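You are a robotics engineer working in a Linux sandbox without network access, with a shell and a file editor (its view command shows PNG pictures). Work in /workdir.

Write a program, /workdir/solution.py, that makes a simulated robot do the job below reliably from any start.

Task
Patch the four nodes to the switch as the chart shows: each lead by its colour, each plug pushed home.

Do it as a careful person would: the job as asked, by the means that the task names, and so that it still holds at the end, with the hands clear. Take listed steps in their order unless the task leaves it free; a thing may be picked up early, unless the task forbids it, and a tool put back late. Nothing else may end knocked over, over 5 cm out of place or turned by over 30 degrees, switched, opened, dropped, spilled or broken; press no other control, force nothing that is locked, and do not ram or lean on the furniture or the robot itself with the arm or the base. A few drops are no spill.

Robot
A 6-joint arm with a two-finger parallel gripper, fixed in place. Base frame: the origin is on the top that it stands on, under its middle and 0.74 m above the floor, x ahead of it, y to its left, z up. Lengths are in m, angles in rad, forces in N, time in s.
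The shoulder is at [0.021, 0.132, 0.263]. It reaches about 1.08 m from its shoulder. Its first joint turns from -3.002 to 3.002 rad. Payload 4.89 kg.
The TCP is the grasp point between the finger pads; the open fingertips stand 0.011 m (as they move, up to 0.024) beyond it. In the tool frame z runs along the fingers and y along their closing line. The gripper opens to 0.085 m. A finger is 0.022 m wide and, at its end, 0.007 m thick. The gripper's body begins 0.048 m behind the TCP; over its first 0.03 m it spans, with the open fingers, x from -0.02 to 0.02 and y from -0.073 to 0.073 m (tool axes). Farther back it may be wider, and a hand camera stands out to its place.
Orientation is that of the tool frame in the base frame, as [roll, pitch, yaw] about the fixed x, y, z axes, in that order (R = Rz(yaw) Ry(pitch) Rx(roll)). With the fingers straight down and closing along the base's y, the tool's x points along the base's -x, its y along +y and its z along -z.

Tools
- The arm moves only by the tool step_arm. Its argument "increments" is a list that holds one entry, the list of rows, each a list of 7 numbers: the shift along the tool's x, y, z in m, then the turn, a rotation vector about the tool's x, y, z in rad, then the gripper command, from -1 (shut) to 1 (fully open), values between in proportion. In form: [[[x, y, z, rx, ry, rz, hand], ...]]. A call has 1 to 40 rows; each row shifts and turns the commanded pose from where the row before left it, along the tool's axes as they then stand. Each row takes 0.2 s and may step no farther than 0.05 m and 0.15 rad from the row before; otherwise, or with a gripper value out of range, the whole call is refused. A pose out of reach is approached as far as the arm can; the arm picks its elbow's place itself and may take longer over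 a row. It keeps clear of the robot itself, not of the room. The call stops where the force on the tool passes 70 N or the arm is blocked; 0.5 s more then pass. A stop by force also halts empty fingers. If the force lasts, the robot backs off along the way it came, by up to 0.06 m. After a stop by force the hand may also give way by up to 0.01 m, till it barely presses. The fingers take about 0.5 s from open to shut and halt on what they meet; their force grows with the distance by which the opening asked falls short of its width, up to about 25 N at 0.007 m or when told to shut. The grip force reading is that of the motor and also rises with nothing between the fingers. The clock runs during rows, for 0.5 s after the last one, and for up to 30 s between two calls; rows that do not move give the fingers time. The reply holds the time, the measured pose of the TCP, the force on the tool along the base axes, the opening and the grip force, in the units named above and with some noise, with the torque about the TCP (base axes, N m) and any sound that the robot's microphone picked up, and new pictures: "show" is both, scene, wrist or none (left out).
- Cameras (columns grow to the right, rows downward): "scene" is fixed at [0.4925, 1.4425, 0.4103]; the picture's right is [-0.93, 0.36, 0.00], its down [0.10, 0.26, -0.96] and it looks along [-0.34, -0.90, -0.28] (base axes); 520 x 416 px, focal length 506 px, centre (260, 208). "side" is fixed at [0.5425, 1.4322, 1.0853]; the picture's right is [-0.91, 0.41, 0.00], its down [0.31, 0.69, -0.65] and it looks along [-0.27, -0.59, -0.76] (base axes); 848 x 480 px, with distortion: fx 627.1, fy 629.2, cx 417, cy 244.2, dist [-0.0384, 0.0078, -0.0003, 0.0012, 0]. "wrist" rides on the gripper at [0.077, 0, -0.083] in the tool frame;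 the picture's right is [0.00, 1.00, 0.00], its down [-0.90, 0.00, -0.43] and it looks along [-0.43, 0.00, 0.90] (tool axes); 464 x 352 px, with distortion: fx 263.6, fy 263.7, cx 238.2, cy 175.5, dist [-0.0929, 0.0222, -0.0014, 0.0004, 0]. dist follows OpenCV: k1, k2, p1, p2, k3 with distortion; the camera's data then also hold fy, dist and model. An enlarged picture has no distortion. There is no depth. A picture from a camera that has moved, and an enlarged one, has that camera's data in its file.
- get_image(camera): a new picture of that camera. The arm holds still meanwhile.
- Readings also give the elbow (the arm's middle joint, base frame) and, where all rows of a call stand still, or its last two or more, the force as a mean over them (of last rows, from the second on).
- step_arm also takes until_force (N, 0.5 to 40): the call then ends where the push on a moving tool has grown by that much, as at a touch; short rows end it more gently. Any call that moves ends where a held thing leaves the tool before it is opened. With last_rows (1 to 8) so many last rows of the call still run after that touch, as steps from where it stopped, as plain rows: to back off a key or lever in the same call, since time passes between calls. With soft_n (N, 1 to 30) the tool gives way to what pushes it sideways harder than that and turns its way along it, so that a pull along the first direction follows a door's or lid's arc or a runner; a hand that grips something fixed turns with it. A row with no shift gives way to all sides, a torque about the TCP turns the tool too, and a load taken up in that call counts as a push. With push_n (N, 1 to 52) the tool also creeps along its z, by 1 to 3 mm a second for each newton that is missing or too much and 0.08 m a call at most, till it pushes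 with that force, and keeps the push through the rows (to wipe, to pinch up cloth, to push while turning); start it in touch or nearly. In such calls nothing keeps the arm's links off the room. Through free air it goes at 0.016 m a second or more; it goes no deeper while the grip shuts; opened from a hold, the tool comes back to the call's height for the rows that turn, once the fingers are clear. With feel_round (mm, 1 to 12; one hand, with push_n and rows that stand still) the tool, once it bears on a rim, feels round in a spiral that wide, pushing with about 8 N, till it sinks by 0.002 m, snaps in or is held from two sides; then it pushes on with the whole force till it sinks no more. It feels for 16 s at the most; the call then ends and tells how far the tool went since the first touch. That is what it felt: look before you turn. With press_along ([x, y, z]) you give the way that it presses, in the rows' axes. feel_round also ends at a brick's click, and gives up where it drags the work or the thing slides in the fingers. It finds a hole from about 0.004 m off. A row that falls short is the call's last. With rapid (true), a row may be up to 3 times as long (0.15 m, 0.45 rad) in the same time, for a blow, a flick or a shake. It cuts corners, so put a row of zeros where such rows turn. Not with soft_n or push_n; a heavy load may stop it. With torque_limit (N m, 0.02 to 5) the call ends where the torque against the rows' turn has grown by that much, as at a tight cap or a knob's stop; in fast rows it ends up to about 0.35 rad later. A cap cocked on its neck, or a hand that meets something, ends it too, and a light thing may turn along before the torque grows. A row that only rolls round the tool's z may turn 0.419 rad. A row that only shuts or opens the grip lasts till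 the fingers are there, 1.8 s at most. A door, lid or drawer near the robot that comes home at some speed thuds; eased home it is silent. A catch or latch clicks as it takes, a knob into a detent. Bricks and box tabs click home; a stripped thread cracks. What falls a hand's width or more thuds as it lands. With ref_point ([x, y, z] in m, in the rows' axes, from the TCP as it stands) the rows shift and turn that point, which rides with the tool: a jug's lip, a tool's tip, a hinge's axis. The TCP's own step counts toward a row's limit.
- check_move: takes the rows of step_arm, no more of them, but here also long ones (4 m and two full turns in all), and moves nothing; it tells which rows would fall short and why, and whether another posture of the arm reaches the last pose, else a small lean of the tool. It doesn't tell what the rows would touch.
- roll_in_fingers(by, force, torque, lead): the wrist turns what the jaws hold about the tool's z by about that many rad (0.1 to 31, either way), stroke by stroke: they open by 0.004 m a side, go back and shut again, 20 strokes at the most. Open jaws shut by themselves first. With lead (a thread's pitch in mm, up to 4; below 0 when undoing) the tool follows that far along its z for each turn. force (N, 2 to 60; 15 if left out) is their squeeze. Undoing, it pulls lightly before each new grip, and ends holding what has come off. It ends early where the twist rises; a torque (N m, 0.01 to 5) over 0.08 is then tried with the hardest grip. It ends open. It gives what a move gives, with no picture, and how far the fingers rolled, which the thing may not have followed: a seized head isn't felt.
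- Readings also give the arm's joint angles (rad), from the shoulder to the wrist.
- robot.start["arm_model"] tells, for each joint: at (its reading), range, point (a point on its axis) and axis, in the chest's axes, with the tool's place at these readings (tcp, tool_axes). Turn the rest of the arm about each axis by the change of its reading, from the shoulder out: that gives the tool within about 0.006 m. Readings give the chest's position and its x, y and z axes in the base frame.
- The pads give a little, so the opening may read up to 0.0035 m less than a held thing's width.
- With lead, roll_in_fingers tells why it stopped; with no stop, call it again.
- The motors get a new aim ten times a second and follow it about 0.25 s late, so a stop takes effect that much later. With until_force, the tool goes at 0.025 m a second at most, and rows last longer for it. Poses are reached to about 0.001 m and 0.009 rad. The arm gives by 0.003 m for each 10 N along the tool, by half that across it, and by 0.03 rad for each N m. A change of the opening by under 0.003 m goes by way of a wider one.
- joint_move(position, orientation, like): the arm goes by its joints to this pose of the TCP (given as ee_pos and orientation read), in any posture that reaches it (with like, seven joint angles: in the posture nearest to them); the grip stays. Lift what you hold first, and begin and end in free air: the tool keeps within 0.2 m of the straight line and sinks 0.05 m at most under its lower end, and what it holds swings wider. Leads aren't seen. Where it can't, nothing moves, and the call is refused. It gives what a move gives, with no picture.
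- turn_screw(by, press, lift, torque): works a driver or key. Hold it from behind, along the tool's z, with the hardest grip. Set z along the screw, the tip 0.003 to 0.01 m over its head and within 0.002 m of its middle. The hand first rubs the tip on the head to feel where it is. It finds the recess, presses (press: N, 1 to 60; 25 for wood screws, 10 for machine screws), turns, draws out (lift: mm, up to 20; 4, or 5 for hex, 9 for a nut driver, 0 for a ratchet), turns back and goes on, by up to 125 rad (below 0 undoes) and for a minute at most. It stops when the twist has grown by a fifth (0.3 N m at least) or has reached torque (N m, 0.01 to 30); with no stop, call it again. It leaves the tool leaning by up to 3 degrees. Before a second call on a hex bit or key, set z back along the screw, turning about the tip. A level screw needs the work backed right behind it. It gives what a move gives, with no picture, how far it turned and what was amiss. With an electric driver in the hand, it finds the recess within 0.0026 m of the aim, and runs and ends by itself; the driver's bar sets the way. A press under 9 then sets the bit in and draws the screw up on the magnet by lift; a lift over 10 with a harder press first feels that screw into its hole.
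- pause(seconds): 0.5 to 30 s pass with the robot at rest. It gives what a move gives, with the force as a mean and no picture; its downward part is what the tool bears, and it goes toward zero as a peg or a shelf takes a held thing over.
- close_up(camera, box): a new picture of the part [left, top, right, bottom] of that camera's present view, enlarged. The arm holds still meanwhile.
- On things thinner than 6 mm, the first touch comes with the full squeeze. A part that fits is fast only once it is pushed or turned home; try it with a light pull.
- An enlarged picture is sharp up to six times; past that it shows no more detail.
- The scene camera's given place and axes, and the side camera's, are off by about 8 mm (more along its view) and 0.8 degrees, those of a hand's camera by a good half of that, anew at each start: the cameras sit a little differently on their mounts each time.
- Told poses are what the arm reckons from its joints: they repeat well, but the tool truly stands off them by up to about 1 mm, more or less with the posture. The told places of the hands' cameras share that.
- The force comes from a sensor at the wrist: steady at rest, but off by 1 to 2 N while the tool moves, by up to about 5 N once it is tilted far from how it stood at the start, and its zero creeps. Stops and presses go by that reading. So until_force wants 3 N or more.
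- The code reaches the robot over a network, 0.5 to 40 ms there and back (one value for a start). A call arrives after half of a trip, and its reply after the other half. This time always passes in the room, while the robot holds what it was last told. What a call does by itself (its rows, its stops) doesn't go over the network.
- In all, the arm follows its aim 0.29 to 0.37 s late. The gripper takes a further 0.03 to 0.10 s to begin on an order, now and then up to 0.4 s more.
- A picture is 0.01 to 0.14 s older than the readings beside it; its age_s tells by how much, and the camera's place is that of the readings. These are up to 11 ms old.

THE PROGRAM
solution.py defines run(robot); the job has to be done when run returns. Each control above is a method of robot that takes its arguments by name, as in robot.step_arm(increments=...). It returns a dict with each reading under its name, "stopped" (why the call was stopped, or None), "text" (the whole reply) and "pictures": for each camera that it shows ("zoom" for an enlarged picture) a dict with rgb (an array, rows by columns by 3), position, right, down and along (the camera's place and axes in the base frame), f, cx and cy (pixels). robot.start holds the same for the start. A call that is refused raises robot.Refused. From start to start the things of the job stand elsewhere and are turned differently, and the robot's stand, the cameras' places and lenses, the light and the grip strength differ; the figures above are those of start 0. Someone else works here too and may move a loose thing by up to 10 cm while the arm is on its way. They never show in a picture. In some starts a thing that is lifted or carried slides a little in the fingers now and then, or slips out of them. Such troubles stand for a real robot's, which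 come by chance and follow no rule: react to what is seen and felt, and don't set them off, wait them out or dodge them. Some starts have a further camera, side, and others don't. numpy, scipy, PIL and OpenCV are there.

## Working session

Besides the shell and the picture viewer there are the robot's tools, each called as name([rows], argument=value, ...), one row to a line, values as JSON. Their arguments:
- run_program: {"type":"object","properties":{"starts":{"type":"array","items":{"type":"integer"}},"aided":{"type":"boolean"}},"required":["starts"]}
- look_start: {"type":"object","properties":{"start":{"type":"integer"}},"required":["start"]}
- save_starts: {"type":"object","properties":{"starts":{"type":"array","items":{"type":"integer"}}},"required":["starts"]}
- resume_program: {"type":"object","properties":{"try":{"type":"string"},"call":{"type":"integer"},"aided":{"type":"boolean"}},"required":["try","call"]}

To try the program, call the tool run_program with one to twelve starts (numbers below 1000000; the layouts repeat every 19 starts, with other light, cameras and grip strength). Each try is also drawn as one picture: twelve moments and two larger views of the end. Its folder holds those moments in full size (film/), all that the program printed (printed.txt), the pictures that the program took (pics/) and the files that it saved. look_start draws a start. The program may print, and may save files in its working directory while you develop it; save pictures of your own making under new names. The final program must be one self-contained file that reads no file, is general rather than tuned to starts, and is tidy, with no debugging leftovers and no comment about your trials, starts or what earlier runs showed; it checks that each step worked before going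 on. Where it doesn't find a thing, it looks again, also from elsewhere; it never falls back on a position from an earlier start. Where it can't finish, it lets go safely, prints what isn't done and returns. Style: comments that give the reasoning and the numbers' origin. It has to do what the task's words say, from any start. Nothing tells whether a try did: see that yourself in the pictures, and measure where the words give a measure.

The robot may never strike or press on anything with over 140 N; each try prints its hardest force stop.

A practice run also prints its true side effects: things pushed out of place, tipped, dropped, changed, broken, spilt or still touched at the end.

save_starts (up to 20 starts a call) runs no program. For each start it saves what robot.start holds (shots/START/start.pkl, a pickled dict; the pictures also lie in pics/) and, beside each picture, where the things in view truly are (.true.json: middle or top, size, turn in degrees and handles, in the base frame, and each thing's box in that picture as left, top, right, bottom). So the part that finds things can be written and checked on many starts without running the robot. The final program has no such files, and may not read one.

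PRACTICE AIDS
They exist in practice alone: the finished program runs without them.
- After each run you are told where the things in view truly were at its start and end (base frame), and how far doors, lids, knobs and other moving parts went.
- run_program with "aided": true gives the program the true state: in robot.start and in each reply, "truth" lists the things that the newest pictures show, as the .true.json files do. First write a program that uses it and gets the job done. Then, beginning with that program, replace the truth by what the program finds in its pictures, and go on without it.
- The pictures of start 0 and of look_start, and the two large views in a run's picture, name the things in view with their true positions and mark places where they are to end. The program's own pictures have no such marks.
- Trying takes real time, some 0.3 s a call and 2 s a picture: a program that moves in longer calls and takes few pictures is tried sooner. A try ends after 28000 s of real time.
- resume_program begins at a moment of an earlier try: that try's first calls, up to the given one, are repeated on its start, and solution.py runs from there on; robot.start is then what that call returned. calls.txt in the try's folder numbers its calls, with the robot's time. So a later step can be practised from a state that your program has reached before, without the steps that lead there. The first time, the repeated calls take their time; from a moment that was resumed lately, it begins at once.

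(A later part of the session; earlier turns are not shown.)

```bash
cd /workdir; ls; wc -l src/*; cat mk.sh build.sh; cat src/f_job.py
```

```text
ba0.pkl
ba0.py
build.sh
ca.py
cand.py
dev.py
devlog.py
devx.py
dl.py
ev.py
ex.py
exlib.py
exp1.py
lib.py
lint.py
mk.sh
mkres.py
mkres2.py
mont.py
off.py
old
pc.py
pics
pm.py
resume.py
runs
shots
solution.py
sr.py
src
st.py
start0
sv.py
t1.py
t10.py
t11.py
t12.py
t13.py
t14.py
t15.py
t16.py
t17.py
t18.py
t19.py
t2.py
t20.py
t21.py
t3.py
t4.py
t5.py
t6.py
t7.py
t8.py
t9.py
tm.py
v
  261 src/a_base.py
  190 src/b_rig.py
  342 src/c_leads.py
   69 src/d_chart.py
  141 src/e_grasp.py
  605 src/f_job.py
 1608 total
cd /workdir; cat src/[a-y]_*.py devlog.py > solution.py; python -c "import ast;ast.parse(open('solution.py').read())"
cd /workdir; cat src/[a-y]_*.py | grep -v '#DBG' > solution.py; python -c "import ast;ast.parse(open('solution.py').read())"; python -m pyflakes solution.py 2>/dev/null; wc -l solution.py


# ---------------------------------------------------------------- the job

NOSE = PLUG_END - BOOT[0]  # how deep a plug goes in
U_WIDTH = 0.045  # a free lead springs into a U with its plugs this far apart
HIGH, LOW = 0.29, 0.07  # carrying heights: with the whole lead off the bench, and just over the plugged cables
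CLEAR = 0.085  # drawn back this far from a plug, the fingertips are over every cable
ON_SIDE = 0.0135  # half way between what the hand reads across a boot's width and across its height
SNAG = 8  # N; a lead weighs next to nothing, and the rig begins to slide at about 18 N
# Hand stations (x, y, z, yaw, tilt in the rig's frame). No two share a y, or the parallel cables
# would seem to meet in the air.
SURVEY = [(0.06, -0.09, 0.19, 0, -0.35), (0.18, -0.03, 0.19, 0, -0.05),
          (0.18, 0.09, 0.19, 0, -0.05), (0.06, 0.04, 0.19, 0, -0.35)]
WIDE_SURVEY = [(0.10, 0.17, 0.19, 0, -0.35), (0.26, 0.05, 0.21, 0, -0.3),
               (0.26, -0.12, 0.21, 0, -0.3), (0.10, -0.20, 0.19, 0, -0.35)]


class Job:
    def __init__(self, robot):
        self.robot, self.arm = robot, Arm(robot)
        self.mount, self.white = np.zeros(6), np.ones(3)  # the hand camera's misplacement and colour cast
        self.rig, self.scene = Pose(), None
        self.hold = None  # the tool's pose in the frame of the plug that it holds, if it holds one
        self.wanted = {}  # port: colour
        self.home = set()  # ports whose plug has latched and stood a pull
        self.failures = dict.fromkeys(COLOURS, 0)
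        self.laid = {colour: [] for colour in COLOURS}  # the places that each lead was moved to
        self.askew = {}  # colour: the place of a plug that was felt not to lie flat
        self.tipped = dict.fromkeys(COLOURS, 0)  # how often that was felt

    # ------------------------------------------------------------ looking and getting about

    def picture(self, camera="wrist"):
        return self.robot.get_image(camera=camera)["pictures"][camera]

    def look(self):
        return View(self.picture(), self.mount)

    def enlarged(self, view, points, margin=12):
        """An enlarged picture of the part of the hand camera's present view that holds these points."""
        pixels = view.project(points).reshape(-1, 2)
        middle = (pixels.min(0) + pixels.max(0)) / 2
        half = view.size / 2 * np.clip(np.max((np.ptp(pixels, axis=0) + 2 * margin) / view.size), 1 / 6, 1)
        middle = np.clip(middle, half, view.size - half)
        box = [int(round(v)) for v in (*(middle - half), *(middle + half))]
        return self.robot.close_up(camera="wrist", box=box)["pictures"]["zoom"]

    def at_height(self, pose, height):
        return pose.shifted(UP * (self.rig.p[2] + height - pose.p[2]))

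    def travel(self, goal, height=0.11):
        """Up, across at `height` over the bench or more, and down; big turns are made higher up where the arm can."""
        arm = self.arm
        if np.linalg.norm(arm.aim.p - arm.pose.p) > 0.0015:  # a push or a stop has left the aim unknown
            arm.aim = arm.pose
        turning = np.linalg.norm(turn_between(arm.aim.R, goal.R)) > 1.3
        for level in (max(height, 0.15 * turning), height, 0.8 * height):
            ways = [self.at_height(pose, level) for pose in (arm.aim, goal) if pose.p[2] < self.rig.p[2] + level - 0.005]
            route = arm.route(ways + [goal])
            if route:
                if not arm.send(route) and (arm.reading["stopped"] or np.linalg.norm(arm.pose.p - goal.p) > 0.02):
                    raise Trouble("the arm was stopped on its way")
                return
        raise Trouble("a pose is out of reach")

    def visit(self, stations, height=0.11):
        """Goes to each station that it can, with the hand wide open, and yields there."""
        self.arm.set_opening(0.085)
        for x, y, z, yaw, tilt in stations:
            try:
                self.travel(self.rig * Pose((x, y, z), hand_axes(yaw, tilt)), height)
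            except Trouble:
                print("  skip", x, y, z)  #DBG
                continue
            yield

    # ------------------------------------------------------------ the rig and the chart

    def rig_candidates(self):
        """Where the rig may be: as the fixed cameras see it, and then as the hand's does on a sweep over the bench."""
        pictures = [self.picture(name) for name in self.robot.start["pictures"] if name != "wrist"]
        guesses = [guess[:2] for picture in pictures
                   for guess in rig_search(picture, (-0.02, 0, 0.02), (0, 0, 0), 1.15, 0.005)[:4]]
        agreed = [(sum(s for s, other in guesses if np.linalg.norm(other.p - pose.p) < 0.08
                       and other.R[:, 0] @ pose.R[:, 0] > 0.9) + 0.01 * score, pose) for score, pose in guesses]
        yield from (pose for score, pose in distinct(agreed)[:2] if score > 0.15)
        # The hand starts on the side of the work, so the sweep begins there and keeps to the half in front.
        first = heading(self.robot.start["ee_pos"])
        for bearing in dict.fromkeys(np.clip(first + np.sign(first) * np.array([0, 0.5, 1, 0.25, -0.5]), -1.5, 1.5)):
            self.rig = flat_pose(turn(bearing * UP) @ (0.65, 0, 0), bearing + np.pi)
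            for _ in self.visit([(0.05, 0, 0.45, 0, 0)], height=0.35):
                guesses = rig_search(self.picture(), (-0.012, 0, 0.012), self.rig.p, 0.55, 0.004)
                yield from (pose for score, pose, _ in guesses[:1] if score > 0.2)

    def find_rig(self):
        for guess in self.rig_candidates():
            self.rig = guess
            seen = self.rig_from_above()
            if seen and self.calibrate(seen):
                return
        raise Trouble("the switch wasn't found")

    def rig_from_above(self):
        """The rig's pose to a few mm, if it stands near where it is thought to be.

        It scores 0.45 or more, and other things under 0.3.
        """
        shifts, mount = ([0], self.mount) if self.scene else (0.008 * np.arange(-2, 3), np.zeros(6))
        for _ in self.visit([(0.06, 0, 0.33, 0, 0), (0.06, -0.12, 0.33, 0, 0), (0.12, 0.08, 0.33, 0, 0)], height=0.33):
            guesses = rig_search(self.picture(), shifts, self.rig.p, 0.35, 0.0025, mount)
            if guesses and guesses[0][0] > 0.3:
                _, rig, self.mount = guesses[0]
                return rig
        return None

    def calibrate(self, rough):
        """The free ports, seen from several sides, tell where the rig is, and at first also how the hand camera sits.

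        If they don't show near `rough` or don't agree, nothing is changed and the answer is False.
        """
        stations = [(0.12, 0, 0.19, 0, 0.8), (0.09, -0.05, 0.11, -0.6, 0.6), (0.09, 0.02, 0.11, 0.5, 0.6),
                    (0.09, 0, 0.09, 0, 0.9), (0.06, -0.06, 0.1, 0, TILT), (0.06, 0.06, 0.1, 0, TILT)]
        before, self.rig = (self.rig, self.mount), rough
        pictures, misses, first = [], [np.inf], self.scene is None
        for _ in self.visit(stations, height=0):
            pictures.append(self.picture())
            views = [View(picture, self.mount) for picture in pictures]
            sightings = [(view, spot_ports(view, self.rig, 0.005 if np.isfinite(misses[0]) else 0.012)) for view in views]
            if first and len(sightings[0][1]) < 4:
                break
            if any(spots for _, spots in sightings):
                loose = (0.02, 0.02, 0.003, 0.1) if first else (0.005, 0.005, 0.0001, 0.03)
                self.rig, self.mount, misses = fit_rig(sightings, rough, self.mount, loose, first)
        agreed = np.median(misses) < 0.0006
        if not agreed:
            self.rig, self.mount = before
        return agreed

    def track_rig(self, sightings, slack):
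        """The rig stands loose, so it is followed by its free ports. False if none of them shows."""
        if not any(spots for _, spots in sightings):
            return False
        rig = fit_rig(sightings, self.rig, self.mount, (0.002, 0.002, 0.0001, 0.012), False)[0]
        ends = [port_place("A"), port_place("D")]
        moved = np.linalg.norm(rig(ends) - self.rig(ends), axis=1).max()
        (moved > 0.0015 or not slack) and print("  rig", '/'.join(''.join(s) for _, s in sightings), (self.rig.local(rig(ends)) - ends)[:, :2].ravel() * 1000, end="")  #DBG
        if moved > slack:
            self.rig = rig
        return True

    def read_chart(self):
        """The chart stands on an easel behind the rig; if it has been moved, the whole picture is read instead."""
        sheet = self.rig(corners((-0.19, -0.15, 0.02), (-0.19, 0.15, 0.26)))
        stations = [(0.08, 0, 0.2, 0, 1.15), (0.12, -0.05, 0.22, 0, 1.3), (0.15, 0.05, 0.16, 0, 1.3), (0.2, 0, 0.25, 0, 1.2)]
        for _ in self.visit(stations):
            view = self.look()
            chart = read_chart(View(self.enlarged(view, sheet), self.mount)) or read_chart(view)
            if chart:
                self.wanted = {port: colour for colour, ports in chart.items() for port in ports}
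                return
        raise Trouble("the chart couldn't be read")

    # ------------------------------------------------------------ seeing the leads

    def bench_views(self, stations):
        shots = [(self.picture(), self.arm.pose) for _ in self.visit(stations)]
        if stations is SURVEY:
            if len(shots) < 2:
                raise Trouble("the bench can't be looked over")
            self.white = white_of(np.vstack([picture["rgb"][:200, 100:360] for picture, _ in shots]))  # mostly bench
        return [LeadView(picture, self.mount, self.white, hand) for picture, hand in shots]

    def survey(self):
        self.robot.tag = "survey"  #DBG
        views = self.bench_views(SURVEY)
        # From this far off the ports are found to about 1 mm, so smaller changes are left to the close look.
        if self.undone() and not self.track_rig([(view, spot_ports(view, self.rig, 0.008)) for view in views], 0.002):
            self.robot.tag = "lost"  #DBG
            rig = self.rig_from_above()
            print("  rig lost", rig and self.rig.local(rig.p) * 1000)  #DBG
            moved = rig and (np.linalg.norm(rig.p - self.rig.p) > 0.007 or abs(wrap(yaw_of(rig) - yaw_of(self.rig))) > 0.05)
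            if moved and self.calibrate(rig):
                self.robot.tag = "survey"  #DBG
                views = self.bench_views(SURVEY)
        self.scene = Scene(views, self.rig, self.home)
        # Look farther afield for a missing plug, and for more places to pinch a cable whose plugs won't be taken.
        if len(self.scene.ends) < len(PORTS) or any(self.failures[colour] % 4 == 2 for colour in self.undone()):
            self.robot.tag = "wide"  #DBG
            self.scene = Scene(views + self.bench_views(WIDE_SURVEY), self.rig, self.home, wide=True)
        self.robot.scene(self.scene)  #DBG
        self.home &= set(self.scene.seated)

    # ------------------------------------------------------------ choosing what to do

    def ports_of(self, colour):
        """The lead's two ports, in the order of the rig's y."""
        return sorted((port for port in self.wanted if self.wanted[port] == colour), key=PORTS.get)

    def undone(self):
        return [colour for colour in COLOURS if not self.home.issuperset(self.ports_of(colour))]

    def urgency(self, colour):
        """A begun lead comes first, then the wide arches, so that the short loops lie on top of them.

        A lead that keeps failing waits, since moving the others may free it.
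        """
        low, high = self.ports_of(colour)
        nearest = min((self.rig.local(plug.p)[0] for plug in self.scene.plugs[colour]), default=1)
        return self.failures[colour] // 4, colour not in self.scene.seated.values(), round(PORTS[low] - PORTS[high], 2), nearest

    def reachable(self, grasps, limit=np.inf, place=None):
        """The cheapest grasp that the arm gets to, and can take to `place`.

        The wrist has to get there by the short way round, or it would wind up the cable on the way back.
        """
        refused = []
        for grasp in grasps:
            if grasp.cost > limit:
                break
            if any(np.linalg.norm(grasp.tool.R - other.R) < 0.05 and np.linalg.norm(grasp.tool.p - other.p) < 0.01
                   for other in refused):
                continue
            ends = [grasp.tool] + ([place * grasp.hold] if place else [])
            if self.arm.can(*[pose for end in ends for pose in (drawn_back(end, CLEAR), end)]):
                return grasp
            refused.append(grasp.tool)
        return None

    def grasp_to_insert(self, colour, plug):
        """A clean grasp; the more often the lead was moved for one in vain, the less is asked."""
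        if not self.lies_flat(colour, plug):
            return None
        return self.reachable(Room(self.scene, plug).boot_grasps(plug), CLEAN + 4 * len(self.laid[colour]))

    def lies_flat(self, colour, plug):
        return colour not in self.askew or np.linalg.norm(plug.p - self.askew[colour]) > 0.01

    def anchor(self, colour):
        """(port, side on which the other port is) if one end of the lead is plugged in, else None."""
        ends = zip(self.ports_of(colour), (1, -1))
        return next(((port, side) for port, side in ends if self.scene.seated.get(port) == colour), None)

    def resting(self, port, side, depth, apart):
        """How the free plug lies, as measured, with the other one in this port and the cable bowed between them."""
        yaw = -side * min((7 + 510 * depth) * apart / 0.11, 75) * DEG
        return self.rig * flat_pose((depth, PORTS[port] + side * apart, BOOT[2]), yaw)

    def advance(self, colour):
        """Does one thing that brings this lead nearer to being patched."""
        free = [port for port in self.ports_of(colour) if port not in self.home]
        for port in free:
            if self.scene.seated.get(port) == colour:
                return self.push_again(colour, port)
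        if not self.scene.plugs[colour]:
            raise Trouble(f"no free {colour} plug shows")
        if self.failures[colour] % 4 == 2:  # a third try in the same way would fail in the same way
< truncated lines 324-404 >
...e, plug), self.places_for(colour, plug)
            by_boot = room.boot_grasps(plug, to_insert=False) if self.lies_flat(colour, plug) else []
            for grasps, extra in ((by_boot, 0), (room.cable_grasps(plug), pinch_cost)):
                for cost, place in places[:8]:
                    grasp = self.reachable(grasps, place=place)
                    if grasp:
                        options.append((grasp.cost + extra + cost, plug, grasp, place))
                        break
        _, plug, grasp, place = min(options, key=lambda option: option[0], default=(0, None, None, self.rig))
        self.laid[colour].append(place.p)  # even a move that can't be made counts, so that less is asked next time
        if grasp is None:
            raise Trouble(f"the {colour} lead can't be taken anywhere")
        print("  lay", colour, self.rig.local(plug.p) * 1000, self.rig.local(place.p) * 1000, round(_, 1), grasp.by_cable)  #DBG
        self.pick(colour, plug, grasp)
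        if grasp.by_cable:  # the plug may lie under something, so it is drawn out before it is lifted
            self.carry(self.held().nudged([0.025, 0, 0.004, 0, 0, 0]))
        self.carry(*self.overhead(place, self.trailing_side(colour, plug)), self.at_height(place, 0.04))
        self.let_go()

    def roll_over(self, colour, plug):
        """Lets a plug that is held on its side down at 55 degrees; from 41 on it tips onto its flat.

        The hand's knuckles then need 25 mm under the fingertips. If one way round didn't help, the other is tried.
        """
        room, anchor = Room(self.scene, plug), self.anchor(colour)
        first = (anchor[1] if anchor else 1) * (-1) ** self.tipped[colour]  # back against the loop's slope
        for way_round, (_, place) in itertools.product((first, -first), self.places_for(colour, plug)):
            rolled = self.at_height(place, 0.028).nudged([0, 0, 0, way_round * 55 * DEG, 0, 0])
            away = [self.at_height(rolled, 0.07) * self.hold, self.at_height(place, 0.11) * self.hold]
            clear = gaps(rolled * self.hold, 0.03, np.vstack([room.firm, room.things]))[0] > 0.01
            if clear and self.arm.can(self.at_height(self.held(), LOW) * self.hold, *away[::-1], rolled * self.hold):
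                print("  roll", way_round, self.rig.local(place.p) * 1000)  #DBG
                self.carry(*self.overhead(place, self.trailing_side(colour, plug)), self.at_height(place, 0.11))
                self.carry(self.at_height(rolled, 0.07))
                self.carry(rolled)
                self.arm.open_to(0.03)
                self.hold = None
                self.arm.move(*away, step=0.02, either_way=False)
                return

    # ------------------------------------------------------------ handling a plug

    def held(self):
        return self.arm.aim * self.hold.inverse()

    def trailing_side(self, colour, plug):
        return 0 if self.anchor(colour) else self.scene.side(colour, plug)

    def pick(self, colour, plug, grasp):
        """Checks from close by that the plug is still there, takes it, and checks the grip by its width."""
        arm, tool = self.arm, grasp.tool
        arm.set_opening(grasp.opening)
        self.travel(drawn_back(tool, CLEAR))
        if not arm.move(drawn_back(tool, 0.05), step=0.015, until_force=SNAG):
            raise Trouble(f"something is in the way over the {colour} plug")
        self.robot.tag = "above"  #DBG
        if not grasp.by_cable:
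            around = plug(corners((-0.03, -0.02, 0), (0.035, 0.02, 0)))
            view = LeadView(self.enlarged(self.look(), around), self.mount, self.white)
            lying = plug.p[2] < self.rig.p[2] + BOOT[2] + 0.001  # one picture gives no height, but the bench does
            others = [other for other in self.scene.plugs[colour] if other is not plug]
            seen, misfit = fit_plug([view], colour, plug, (0.003, 0.003, 0 if lying else 0.001, 0, 0.08, 0.1), others)
            print("  above", plug.local(seen.p) * 1000, round(wrap(yaw_of(seen) - yaw_of(plug)) / DEG), round(pitch_of(seen) / DEG), round(misfit, 3), lying, end="")  #DBG
            if misfit > 0.45 or np.linalg.norm(seen.p - plug.p) > 0.007:
                raise Trouble(f"the {colour} plug isn't where it was")
            if misfit < 0.15:
                tool = seen * plug.inverse() * tool
                tool = tool.shifted(UP * max(0, self.rig.p[2] + 0.0008 - lowest(tool)))
        arm.move(drawn_back(tool, 0.04), step=0.01)
        play = (arm.aim.p - arm.pose.p) * [1, 1, 0]
        if not arm.move(tool.shifted(play), step=0.01, until_force=5) and arm.pose.p[2] > tool.p[2] + 0.002:
            raise Trouble(f"the fingers met something beside the {colour} plug")
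        self.close_on(colour, plug, grasp, tool)

    def close_on(self, colour, plug, grasp, tool):
        """The hand reads about 0.0146 across a boot's width, 0.0125 across its height, 0.019 edge to edge and 0.003 on a cable.

        It shuts gently at first, because a boot that is squeezed edge to edge snaps over hard.
        """
        arm = self.arm
        if not grasp.by_cable:
            arm.open_to(0.015)
            print("  gentle", arm.opening, end="")  #DBG
        if grasp.by_cable or arm.opening < 0.017:
            arm.open_to(0)
        print("  cost", round(grasp.cost, 1), "grip", arm.opening, arm.force)  #DBG
        self.hold = grasp.hold.shifted(grasp.hold.R @ tool.local(arm.pose.p) * [1, 0, 1])
        self.askew.pop(colour, None)
        if (0.0015 < arm.opening < 0.0055) if grasp.by_cable else (ON_SIDE <= arm.opening < 0.0162):
            return
        if grasp.by_cable or not 0.0115 < arm.opening < 0.0205:
            raise Trouble(f"the fingers didn't close on the {colour} lead as they should")
        # A lead mostly untwists by itself once it is moved by its cable or its other plug.
        self.tipped[colour] += 1
        if arm.opening < ON_SIDE and self.tipped[colour] > 1:
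            self.roll_over(colour, plug)
        else:
            self.askew[colour] = plug.p
        raise Trouble(f"the {colour} plug didn't lie flat")

    def overhead(self, place, side):
        """Plug poses straight over here and over `place`: as high as may be, or low if the lead is plugged in (no `side`).

        Even from on high the other plug's nose trails on the bench, and it falls over to the side that it trails on.
        So the last stretch must come from its `side`, or the lead would land crossed or twisted.
        """
        stops, ways = [self.held(), place], []
        if side and side * place.local(stops[0].p)[1] < 0.025:
            stops.insert(1, place.nudged([0, side * 0.05, 0, 0, 0, 0]))
        for stop in stops:
            lifts = (self.at_height(stop, level) for level in np.arange(HIGH if side else LOW, 0.04, -0.025))
            ways += itertools.islice((lift for lift in lifts if self.arm.can(*[way * self.hold for way in ways + [lift]])), 1)
        print("  heights", [int(way.p[2] * 1000) for way in ways], end="")  #DBG
        return ways

    def carry(self, *ways):
        """Takes the held plug through these poses."""
        arrived = self.arm.move(*[pose * self.hold for pose in ways], step=0.02, either_way=False, until_force=SNAG)
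        if self.arm.opening < 0.0015:
            raise Trouble("the lead slipped out of the fingers")
        if not arrived:
            raise Trouble("the lead was stopped on its way")

    def line_up(self, colour, port, touched):
        """Looks at the port and at the plug in the fingers, which may have slid.

        The picture is ten times less sure along its line of sight than across it, unless the nose
        has `touched` the rig and so told how far it stands out.
        """
        self.carry(seat(self.rig, port, NOSE + 0.02))
        self.robot.tag = "hover" + port  #DBG
        view, plug = self.look(), self.arm.pose * self.hold.inverse()
        close = LeadView(self.enlarged(view, np.vstack([plug(CONE_SHAPE), self.rig(port_place(port) + 0.012 * UP)]), 16),
                         self.mount, self.white, slack=8)
        self.track_rig([(view, spot_ports(view, self.rig, 0.008)), (close, spot_ports(close, self.rig, 0.004, 0.0095))], 0)
        # The pads mirror the plug's colour, and the boot's top mirrors the hand.
        for low, high in (((-0.016, 0.0052, -0.006), (0.013, 0.012, 0.006)), ((-0.016, -0.012, -0.006), (0.013, -0.0052, 0.006)),
                          ((-0.0075, -0.012, 0.006), (0.009, 0.012, 0.006))):
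            close.mask_out(plug(corners(low, high)))
        seen, misfit = fit_plug([close], colour, plug, (0.0003 if touched else 0.005, 0.001, 0.005, 0, 0.2, 0))
        shift, pitch = plug.local(seen.p), pitch_of(plug) - pitch_of(seen)
        sight = plug.local(close.camera.p) / np.linalg.norm(plug.local(close.camera.p))
        along = (shift @ sight) * sight * (not touched)
        print("  hover", port, shift * 1000, round(-pitch / DEG, 1), round(misfit, 3), "across %.1f" % (1000 * np.linalg.norm((shift - along)[::2])))  #DBG
        if misfit > 0.08:
            return
        if np.linalg.norm((shift - along)[::2]) < 0.001 and abs(pitch) < 6 * DEG:
            self.hold = self.hold.shifted(-shift * [0, 1, 0])  # only the jaws' own lopsidedness
        else:
            self.hold = plug.nudged([*(shift - along / 2), 0, pitch, 0]).inverse() * self.arm.pose

    def insert(self, colour, plug, port):
        """Brings the held plug, which lay at `plug`, home."""
        above = seat(self.rig, port, 0.055).shifted((LOW - PORT_HEIGHT) * UP)
        self.carry(above)
        for attempt in range(3):
            if self.arm.opening < ON_SIDE:  # gripped aslant, it seemed wider till it was jolted square
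                self.tipped[colour] += 1
                self.carry(seat(self.rig, port, 0.055), above)
                self.roll_over(colour, plug)
                raise Trouble(f"the {colour} plug was on its side in the fingers")
            self.line_up(colour, port, touched=attempt > 0)
            if gaps(seat(self.rig, port) * self.hold, 0.02, rig_balls(self.rig))[0] < 0:
                raise Trouble(f"the {colour} plug sits too badly in the fingers to be pushed home")
            mouth = seat(self.rig, port, NOSE + 0.004)
            self.carry(mouth)
            self.arm.settle_at(mouth * self.hold)
            if self.push_home(port):
                return
        raise Trouble(f"the {colour} plug doesn't go into port {port}")

    def push_home(self, port):
        """Pushes in small steps till the latch snaps, tries it with a pull and lets go. False if it isn't fast.

        As measured: the nose slides in under 5 N, the latch begins to bear 6 mm from home and snaps at 10 to 13 N.
        """
        arm, out = self.arm, self.rig.R[:, 0]
        unloaded = arm.force

        def state():
            return (arm.force - unloaded) @ out, (arm.pose.p - (seat(self.rig, port) * self.hold).p) @ out

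        push, felt, snapped = 0.0, False, False
        log = []  #DBG
        for _ in range(18):
            # The arm gives 0.4 mm per N, so a step of 1.5 mm adds under 4 N.
            arm.shift(-out * (0.003 if push < 3.5 else 0.0015), step=0.003, rest=2)
            (push, to_go), snapped = state(), "snap" in arm.reading["text"]
            log.append(f"{to_go * 1000:.0f}/{push:.0f}")  #DBG
            on_rim = push > 6.5 and to_go > NOSE - 0.003
            if snapped or push > 17 or to_go < -0.005 or (on_rim and felt):
                break
            if on_rim:
                self.hold, felt = self.hold.shifted([to_go - NOSE, 0, 0]), True
                arm.send([], rest=2, push_n=7, feel_round=4, press_along=(-out @ arm.aim.R).tolist())
                log.append("feel")  #DBG
        print("  push", *log, snapped, self.rig.R.T @ (arm.pose.p - (seat(self.rig, port) * self.hold).p) * 1000, end="")  #DBG
        deepest = to_go
        for _ in range(10):  # a loose plug slides out under 4 N
            arm.shift(out * (0.001 + 0.0004 * max(push - 1, 0)), rest=2)
            push, to_go = state()
            if push < -4.5 or to_go > deepest + 0.004:
                break
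        print(" pull", round(push, 1), round((to_go - deepest) * 1000, 1))  #DBG
        if push > -4.5 or to_go > deepest + (0.003 if snapped else 0.0012):
            return False
        arm.shift(-out * 0.0015)
        self.home.add(port)
        self.release(0.020)
        return True

    def push_again(self, colour, port):
        """Takes a plug that sits in its port but isn't known to be fast, and pushes it home."""
        plug, hold = seat(self.rig, port, 0.003), hold_on(0.003, TILT)
        self.pick(colour, plug, Grasp(0, plug * hold, 0.021, hold))
        if not self.push_home(port):
            self.insert(colour, plug, port)

    def release(self, opening):
        self.arm.open_to(opening)
        self.hold = None
        self.arm.shift(-0.07 * self.arm.aim.R[:, 2], step=0.02)

    def let_go(self):
        """Sets down what the fingers hold, clear of the rig, and lifts the hand away, upright."""
        arm = self.arm
        if self.hold and arm.opening > 0.0015 and lowest(arm.pose) > self.rig.p[2] + 0.006:
            arm.shift(self.rig.R[:, 0] * max(0, 0.07 - self.rig.local(arm.pose.p)[0]), until_force=4)
            arm.shift(UP * (self.rig.p[2] + 0.002 - lowest(arm.pose)), until_force=4)
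        if self.hold or lowest(arm.pose) < self.rig.p[2] + LOW:
            self.release(arm.opening + (0.007 if self.hold else 0))
        if arm.aim.R[2, 2] > -np.cos(35 * DEG):
            upright = Pose(arm.aim.p + 0.05 * UP, hand_axes(yaw_of(arm.aim), 0))
            arm.send(arm.line(arm.aim, upright, 0.02), until_force=15)

    def patch(self):
        """Looks anew before each step, since a lead that is moved drags on the others."""
        for _ in range(45):
            self.survey()
            if not self.undone():
                return
            colour = min(self.undone(), key=self.urgency)
            try:
                self.advance(colour)
            except Trouble as trouble:
                print(f"{trouble}; looking again")
                self.failures[colour] += 1
                self.let_go()
                self.robot.trouble()  #DBG


def run(robot):
    robot = Tap(robot)  #DBG
    job = Job(robot)
    robot.job = job  #DBG
    try:
        job.find_rig()
        job.read_chart()
        job.patch()
    except Exception as trouble:  # whatever went wrong, the hand must not be left holding a lead
        print(f"Stopped: {trouble}")
        import traceback; traceback.print_exc()  #DBG
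        with contextlib.suppress(Trouble):
            job.let_go()
    finally:  #DBG
        robot.dump()  #DBG
    missing = [port for port in PORTS if port not in job.home]
    print("Not patched: " + ", ".join(missing) if missing else "All four leads are patched and latched.")
```

```bash
cd /workdir; cat src/a_base.py
```

```text
"""Patch four nodes to a switch as the chart shows.

The fixed cameras tell roughly where the rig (the switch and its nodes) stands. The hand camera then
measures it by its ports, reads the chart and maps the leads, anew before each step. Each plug is
taken by its boot, lined up by sight, pushed till its latch snaps and tried with a pull. A lead that
lies in the way, or whose plug can't be taken cleanly, is first laid elsewhere.
"""
import contextlib
import functools
import itertools

import cv2
import numpy as np
from scipy.ndimage import gaussian_filter1d, map_coordinates
from scipy.optimize import least_squares
from scipy.spatial.distance import cdist
from scipy.spatial.transform import Rotation

UP = np.array([0.0, 0.0, 1.0])
DEG = np.pi / 180


class Trouble(Exception):
    """A step that didn't work out; the text says which."""


def turn(vector):
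    return Rotation.from_rotvec(vector).as_matrix()


def turn_between(a, b):
    """Rotation vector, in the axes of a, that takes the axes a to the axes b."""
    return Rotation.from_matrix(a.T @ b).as_rotvec()


def wrap(angle):
    return (angle + np.pi) % (2 * np.pi) - np.pi


def heading(vector):
    return np.arctan2(vector[1], vector[0])


class Pose:
    """A place and three axes (the columns of R)."""

    def __init__(self, p=(0, 0, 0), R=np.eye(3)):
        self.p, self.R = np.array(p, float), np.array(R, float)

    def __call__(self, points):
        return np.asarray(points) @ self.R.T + self.p

    def __mul__(self, other):
        return Pose(self(other.p), self.R @ other.R)

    def local(self, points):
        return (np.asarray(points) - self.p) @ self.R

    def inverse(self):
        return Pose(-self.p @ self.R, self.R.T)

    def shifted(self, by):
        return Pose(self.p + by, self.R)

    def nudged(self, six):
        """Shifted and turned along and about its own axes."""
        return self * Pose(six[:3], turn(six[3:]))


def flat_pose(p, yaw):
    return Pose(p, turn(yaw * UP))


def hand_axes(yaw, tilt):
    """Fingers down with the camera on the side `yaw`, then the wrist leaned that way by `tilt`."""
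    return turn(yaw * UP) @ turn([0, tilt, 0]) @ np.diag([1.0, -1.0, -1.0])


# ---------------------------------------------------------------- the arm

class Arm:
    """Turns goal poses into rows of step_arm, and knows which poses the joints allow."""

    def __init__(self, robot):
        self.robot = robot
        self.model = {k: np.array(v, float) for k, v in robot.start["arm_model"].items()}
        self.chest = Pose(robot.start["chest position"], np.array(robot.start["chest axes"]).T)
        self.reading = robot.start
        self.aim = self.pose  # rows add to the commanded pose, not to the measured one
        self.grip = 1.0

    @property
    def pose(self):
        return Pose(self.reading["ee_pos"], Rotation.from_euler("xyz", self.reading["orientation"]).as_matrix())

    @property
    def joints(self):
        return np.array(self.reading["joint angles"])

    @property
    def force(self):
        return np.array(self.reading.get("mean force", self.reading["wrist_force"]))

    @property
    def opening(self):
        return self.reading["gripper_width"]

    def forward(self, joints):
        """The tool's pose and its Jacobian at these joint angles."""
        m, link, lines = self.model, self.chest, []
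        for angle, point, axis in zip(joints - m["at"], m["point"], m["axis"]):
            lines.append((link(point), link.R @ axis))
            R = cv2.Rodrigues(axis * angle)[0]
            link = link * Pose(point - R @ point, R)
        tool = link * Pose(m["tcp"], m["tool_axes"].T)
        points, axes = np.array(lines).transpose(1, 0, 2)
        return tool, np.hstack([np.cross(axes, tool.p - points), axes]).T

    def solve(self, goal, joints, spare):
        """Joint angles near `joints` for this pose, `spare` rad clear of their ends; else None."""
        for _ in range(25):
            tool, J = self.forward(joints)
            miss = np.r_[goal.p - tool.p, cv2.Rodrigues(goal.R @ tool.R.T)[0].ravel()]
            if np.abs(miss).max() < 5e-4:
                low, high = self.model["range"].T
                # An elbow bent by under 0.2 rad is too near the stretched arm to move finely.
                inside = (low == high) | ((joints > low + spare) & (joints < high - spare))
                return joints if inside.all() and joints[3] > 0.2 + spare else None
            step = J.T @ np.linalg.solve(J @ J.T + 1e-5 * np.eye(6), miss)
            joints = joints + step * min(1.0, 0.4 / np.abs(step).max())
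        return None

    @staticmethod
    def line(start, goal, step, laps=0):
        """Poses on a straight line; `laps` adds whole turns about the vertical."""
        spin = wrap(heading(goal.R[:, 1]) - heading(start.R[:, 1]))
        rest = turn_between(start.R, turn(-spin * UP) @ goal.R)
        spin += 2 * np.pi * laps
        angle = abs(spin) + np.linalg.norm(rest)
        n = int(max(1, np.ceil(np.linalg.norm(goal.p - start.p) / step), np.ceil(angle / min(0.14, 5 * step))))
        return [Pose(start.p + (goal.p - start.p) * t, turn(spin * t * UP) @ start.R @ turn(rest * t))
                for t in np.arange(1, n + 1) / n]

    def route(self, goals, step=0.045, either_way=True, spare=0.02):
        """The poses of a path through the goals that the joints allow, or None.

        The last joint has less than one turn, so the hand may have to turn the long way round.
        """
        at, joints, poses = self.aim, self.joints, []
        for goal in goals:
            for laps in (0, 1, -1) if either_way else (0,):
                reached = joints
                for pose in self.line(at, goal, 0.12, laps):
                    reached = self.solve(pose, reached, spare)
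                    if reached is None:
                        break
                if reached is not None:
                    poses += self.line(at, goal, step, laps)
                    at, joints = goal, reached
                    break
            else:
                return None
        return poses

    def can(self, *goals):
        """Whether it gets through these poses by the short way round, with room in the joints for later corrections."""
        return self.route(goals, either_way=False, spare=0.1) is not None

    def send(self, poses, rest=1, **options):
        """Runs through the poses, then stands for `rest` rows. False if a call ended early."""
        poses = list(poses)
        poses += [poses[-1] if poses else self.aim] * rest
        for first in range(0, len(poses), 40):
            rows = []
            for pose in poses[first:first + 40]:
                rows.append([*self.aim.local(pose.p), *turn_between(self.aim.R, pose.R), self.grip])
                self.aim = pose
            try:
                self.reading = self.robot.step_arm(increments=[np.array(rows).tolist()], **options)
            except self.robot.Refused as refusal:
                self.aim = self.pose
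                raise Trouble(f"a move was refused ({refusal})") from refusal
            cut_short = self.reading["stopped"] or "out of reach" in self.reading["text"]
            if cut_short or "push_n" in options:
                self.aim = self.pose
            if cut_short:
                return False
        return True

    def move(self, *goals, step=0.045, either_way=True, **options):
        route = self.route(goals, step, either_way)
        if route is None:
            raise Trouble("a pose is out of reach")
        return self.send(route, **options)

    def shift(self, by, step=0.01, **options):
        return self.send(self.line(self.aim, self.aim.shifted(by), step), **options)

    def settle_at(self, goal, within=0.0003, tries=4):
        """Trims the aim till the measured pose is at the goal; the joints have about 1 mm of play."""
        for _ in range(tries):
            miss, twist = goal.p - self.pose.p, turn_between(self.pose.R, goal.R)
            if np.linalg.norm(miss) < within and np.linalg.norm(twist) < 0.012:
                return
            twist = twist * (np.linalg.norm(twist) > 0.008)
            self.send(self.line(self.aim, Pose(self.aim.p + miss, self.aim.R @ turn(twist)), 0.01))

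    def set_opening(self, width):
        """The command runs from -1 to 1 over the gripper's 0.085 m; it takes effect with the next rows."""
        self.grip = float(np.clip(2 * width / 0.085 - 1, -1, 1))

    def open_to(self, width):
        self.set_opening(width)
        self.send([], rest=3)


# ---------------------------------------------------------------- pictures

class View:
    """A picture with its camera. `mount` corrects the told place of the hand camera."""

    def __init__(self, picture, mount=np.zeros(6)):
        self.rgb = picture["rgb"]
        self.size = np.array(self.rgb.shape[1::-1])
        axes = np.column_stack([picture["right"], picture["down"], picture["along"]])
        self.told = Pose(picture["position"], Rotation.from_matrix(axes).as_matrix())
        self.camera = self.told.nudged(mount)
        self.focal = np.array([picture["f"], picture.get("fy", picture["f"])])
        self.centre = np.array([picture["cx"], picture["cy"]]) - 0.5  # OpenCV counts from a pixel's middle
        self.dist = picture.get("dist")

    def project(self, points, camera=None):
        """Pixels of points in the base frame; points that can't be seen land far outside."""
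        c = (camera or self.camera).local(points)
        depth = np.maximum(c[..., 2], 1e-6)
        x, y = np.clip(c[..., 0] / depth, -2, 2), np.clip(c[..., 1] / depth, -2, 2)
        if self.dist is not None:
            k1, k2, p1, p2, k3 = self.dist
            r = x * x + y * y
            gain = 1 + r * (k1 + r * (k2 + r * k3))
            x, y = (x * gain + 2 * p1 * x * y + p2 * (r + 2 * x * x),
                    y * gain + p1 * (r + 2 * y * y) + 2 * p2 * x * y)
        return np.stack([x, y], -1) * self.focal + self.centre

    def holds(self, pixels, border=0):
        return np.all((pixels >= border) & (pixels <= self.size - 1 - border), axis=-1)

    def sample(self, image, points):
        """The image's values at a 2-D grid of points, 0 outside the picture."""
        pixels = self.project(points).astype(np.float32)
        return cv2.remap(image, pixels[..., 0], pixels[..., 1], cv2.INTER_LINEAR)

    @property
    def grey(self):
        return self.rgb.astype(np.float32).mean(-1)


def plane_grid(pose, xs, ys):
    """Points of the pose's x-y plane; rows follow ys and columns xs."""
    x, y = np.meshgrid(xs, ys)
    return pose(np.stack([x, y, np.zeros_like(x)], -1))
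```

```bash
cd /workdir; sed -n 218,315p src/f_job.py
```

```text
        for grasp in grasps:
            if grasp.cost > limit:
                break
            if any(np.linalg.norm(grasp.tool.R - other.R) < 0.05 and np.linalg.norm(grasp.tool.p - other.p) < 0.01
                   for other in refused):
                continue
            ends = [grasp.tool] + ([place * grasp.hold] if place else [])
            if self.arm.can(*[pose for end in ends for pose in (drawn_back(end, CLEAR), end)]):
                return grasp
            refused.append(grasp.tool)
        return None

    def grasp_to_insert(self, colour, plug):
        """A clean grasp; the more often the lead was moved for one in vain, the less is asked."""
        if not self.lies_flat(colour, plug):
            return None
        return self.reachable(Room(self.scene, plug).boot_grasps(plug), CLEAN + 4 * len(self.laid[colour]))

    def lies_flat(self, colour, plug):
        return colour not in self.askew or np.linalg.norm(plug.p - self.askew[colour]) > 0.01

    def anchor(self, colour):
        """(port, side on which the other port is) if one end of the lead is plugged in, else None."""
        ends = zip(self.ports_of(colour), (1, -1))
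        return next(((port, side) for port, side in ends if self.scene.seated.get(port) == colour), None)

    def resting(self, port, side, depth, apart):
        """How the free plug lies, as measured, with the other one in this port and the cable bowed between them."""
        yaw = -side * min((7 + 510 * depth) * apart / 0.11, 75) * DEG
        return self.rig * flat_pose((depth, PORTS[port] + side * apart, BOOT[2]), yaw)

    def advance(self, colour):
        """Does one thing that brings this lead nearer to being patched."""
        free = [port for port in self.ports_of(colour) if port not in self.home]
        for port in free:
            if self.scene.seated.get(port) == colour:
                return self.push_again(colour, port)
        if not self.scene.plugs[colour]:
            raise Trouble(f"no free {colour} plug shows")
        if self.failures[colour] % 4 == 2:  # a third try in the same way would fail in the same way
            self.failures[colour] += 1
            return self.lay_elsewhere(colour, pinch_cost=-10)
        if len(free) == 1:
            return self.second_plug(colour, free[0])
        blocker = self.blocker(colour)
        return self.lay_elsewhere(blocker) if blocker else self.first_plug(colour)

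    def blocker(self, colour):
        """The outermost untouched lead with a plug where this lead's loop will lie, if there is one."""
        low, high = (PORTS[port] for port in self.ports_of(colour))
        depth = 0.185 - 0.27 * (high - low)  # loops reach 0.16 m out over a span of 0.06, and 0.13 over 0.16
        places = [(self.rig.local(plug.p), other) for other, plugs in self.scene.plugs.items() for plug in plugs
                  if other != colour and other not in self.scene.seated.values() and len(self.laid[other]) < 3]
        inside = [(x, other) for (x, y, _), other in places if x < depth and low - 0.035 < y < high + 0.035]
        return max(inside)[1] if inside else None

    def first_plug(self, colour):
        """Lays the lead down beside its port, then draws one plug away sideways, so that the other stays in the open.

        Carried straight in, the stiff cable would push the other plug up against the rig.
        """
        cleared, options = Room(self.scene, without=colour), []
        for plug in self.scene.plugs[colour]:
            grasp, side = self.grasp_to_insert(colour, plug), self.scene.side(colour, plug)
            port = self.ports_of(colour)[side < 0]
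            for depth, aside in itertools.product((0.07, 0.10, 0.13), (0.035, 0.06)) if grasp else ():
                launch = self.rig * Pose((depth, PORTS[port] + aside * side, LOW))
                # Let down from on high, the other plug lands 0.02 to 0.08 m farther out and 0.075 to 0.1 m to its side.
                landings = [self.resting(port, side, depth + out, aside + beside)
                            for out in (0.02, 0.05, 0.08) for beside in (0.075, 0.1)]
                cost = grasp.cost + 100 * np.mean([cleared.crowding(plug_balls(landing)[:, :3]) for landing in landings])
                cost += 20 * self.against(plug, side, launch) + 20 * abs(depth - 0.09) - 20 * aside
                cost += 60 * max(0, abs(self.rig.local(landings[-1].p)[1]) - RIG_HALF)  # the bench may end beside the rig
                options.append((cost, plug, grasp, port, side, launch))
        if not options:
            return self.lay_elsewhere(colour)
        _, plug, grasp, port, side, launch = min(options, key=lambda option: option[0])
        print("  first", colour, port, self.rig.local(launch.p) * 1000, ' '.join(f'{o[3]}:{o[0]:.0f}' for o in options))  #DBG
        self.pick(colour, plug, grasp)
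        self.carry(*self.overhead(launch, side), launch)
        self.insert(colour, plug, port)

    def second_plug(self, colour, port):
        plug = self.scene.plugs[colour][0]
        grasp = self.grasp_to_insert(colour, plug)
        if grasp is None:
            return self.lay_elsewhere(colour)
        self.pick(colour, plug, grasp)
        self.carry(self.at_height(self.held(), LOW))
        self.insert(colour, plug, port)

    @staticmethod
    def against(plug, side, place):
        """How far the way to `place` leads towards the lead's other plug, which should rather trail behind."""
        return max(0, -side * place.local(plug.p)[1])

    def places_for(self, colour, plug):
        """[(cost, pose)] of places to lay this plug, best first."""
```

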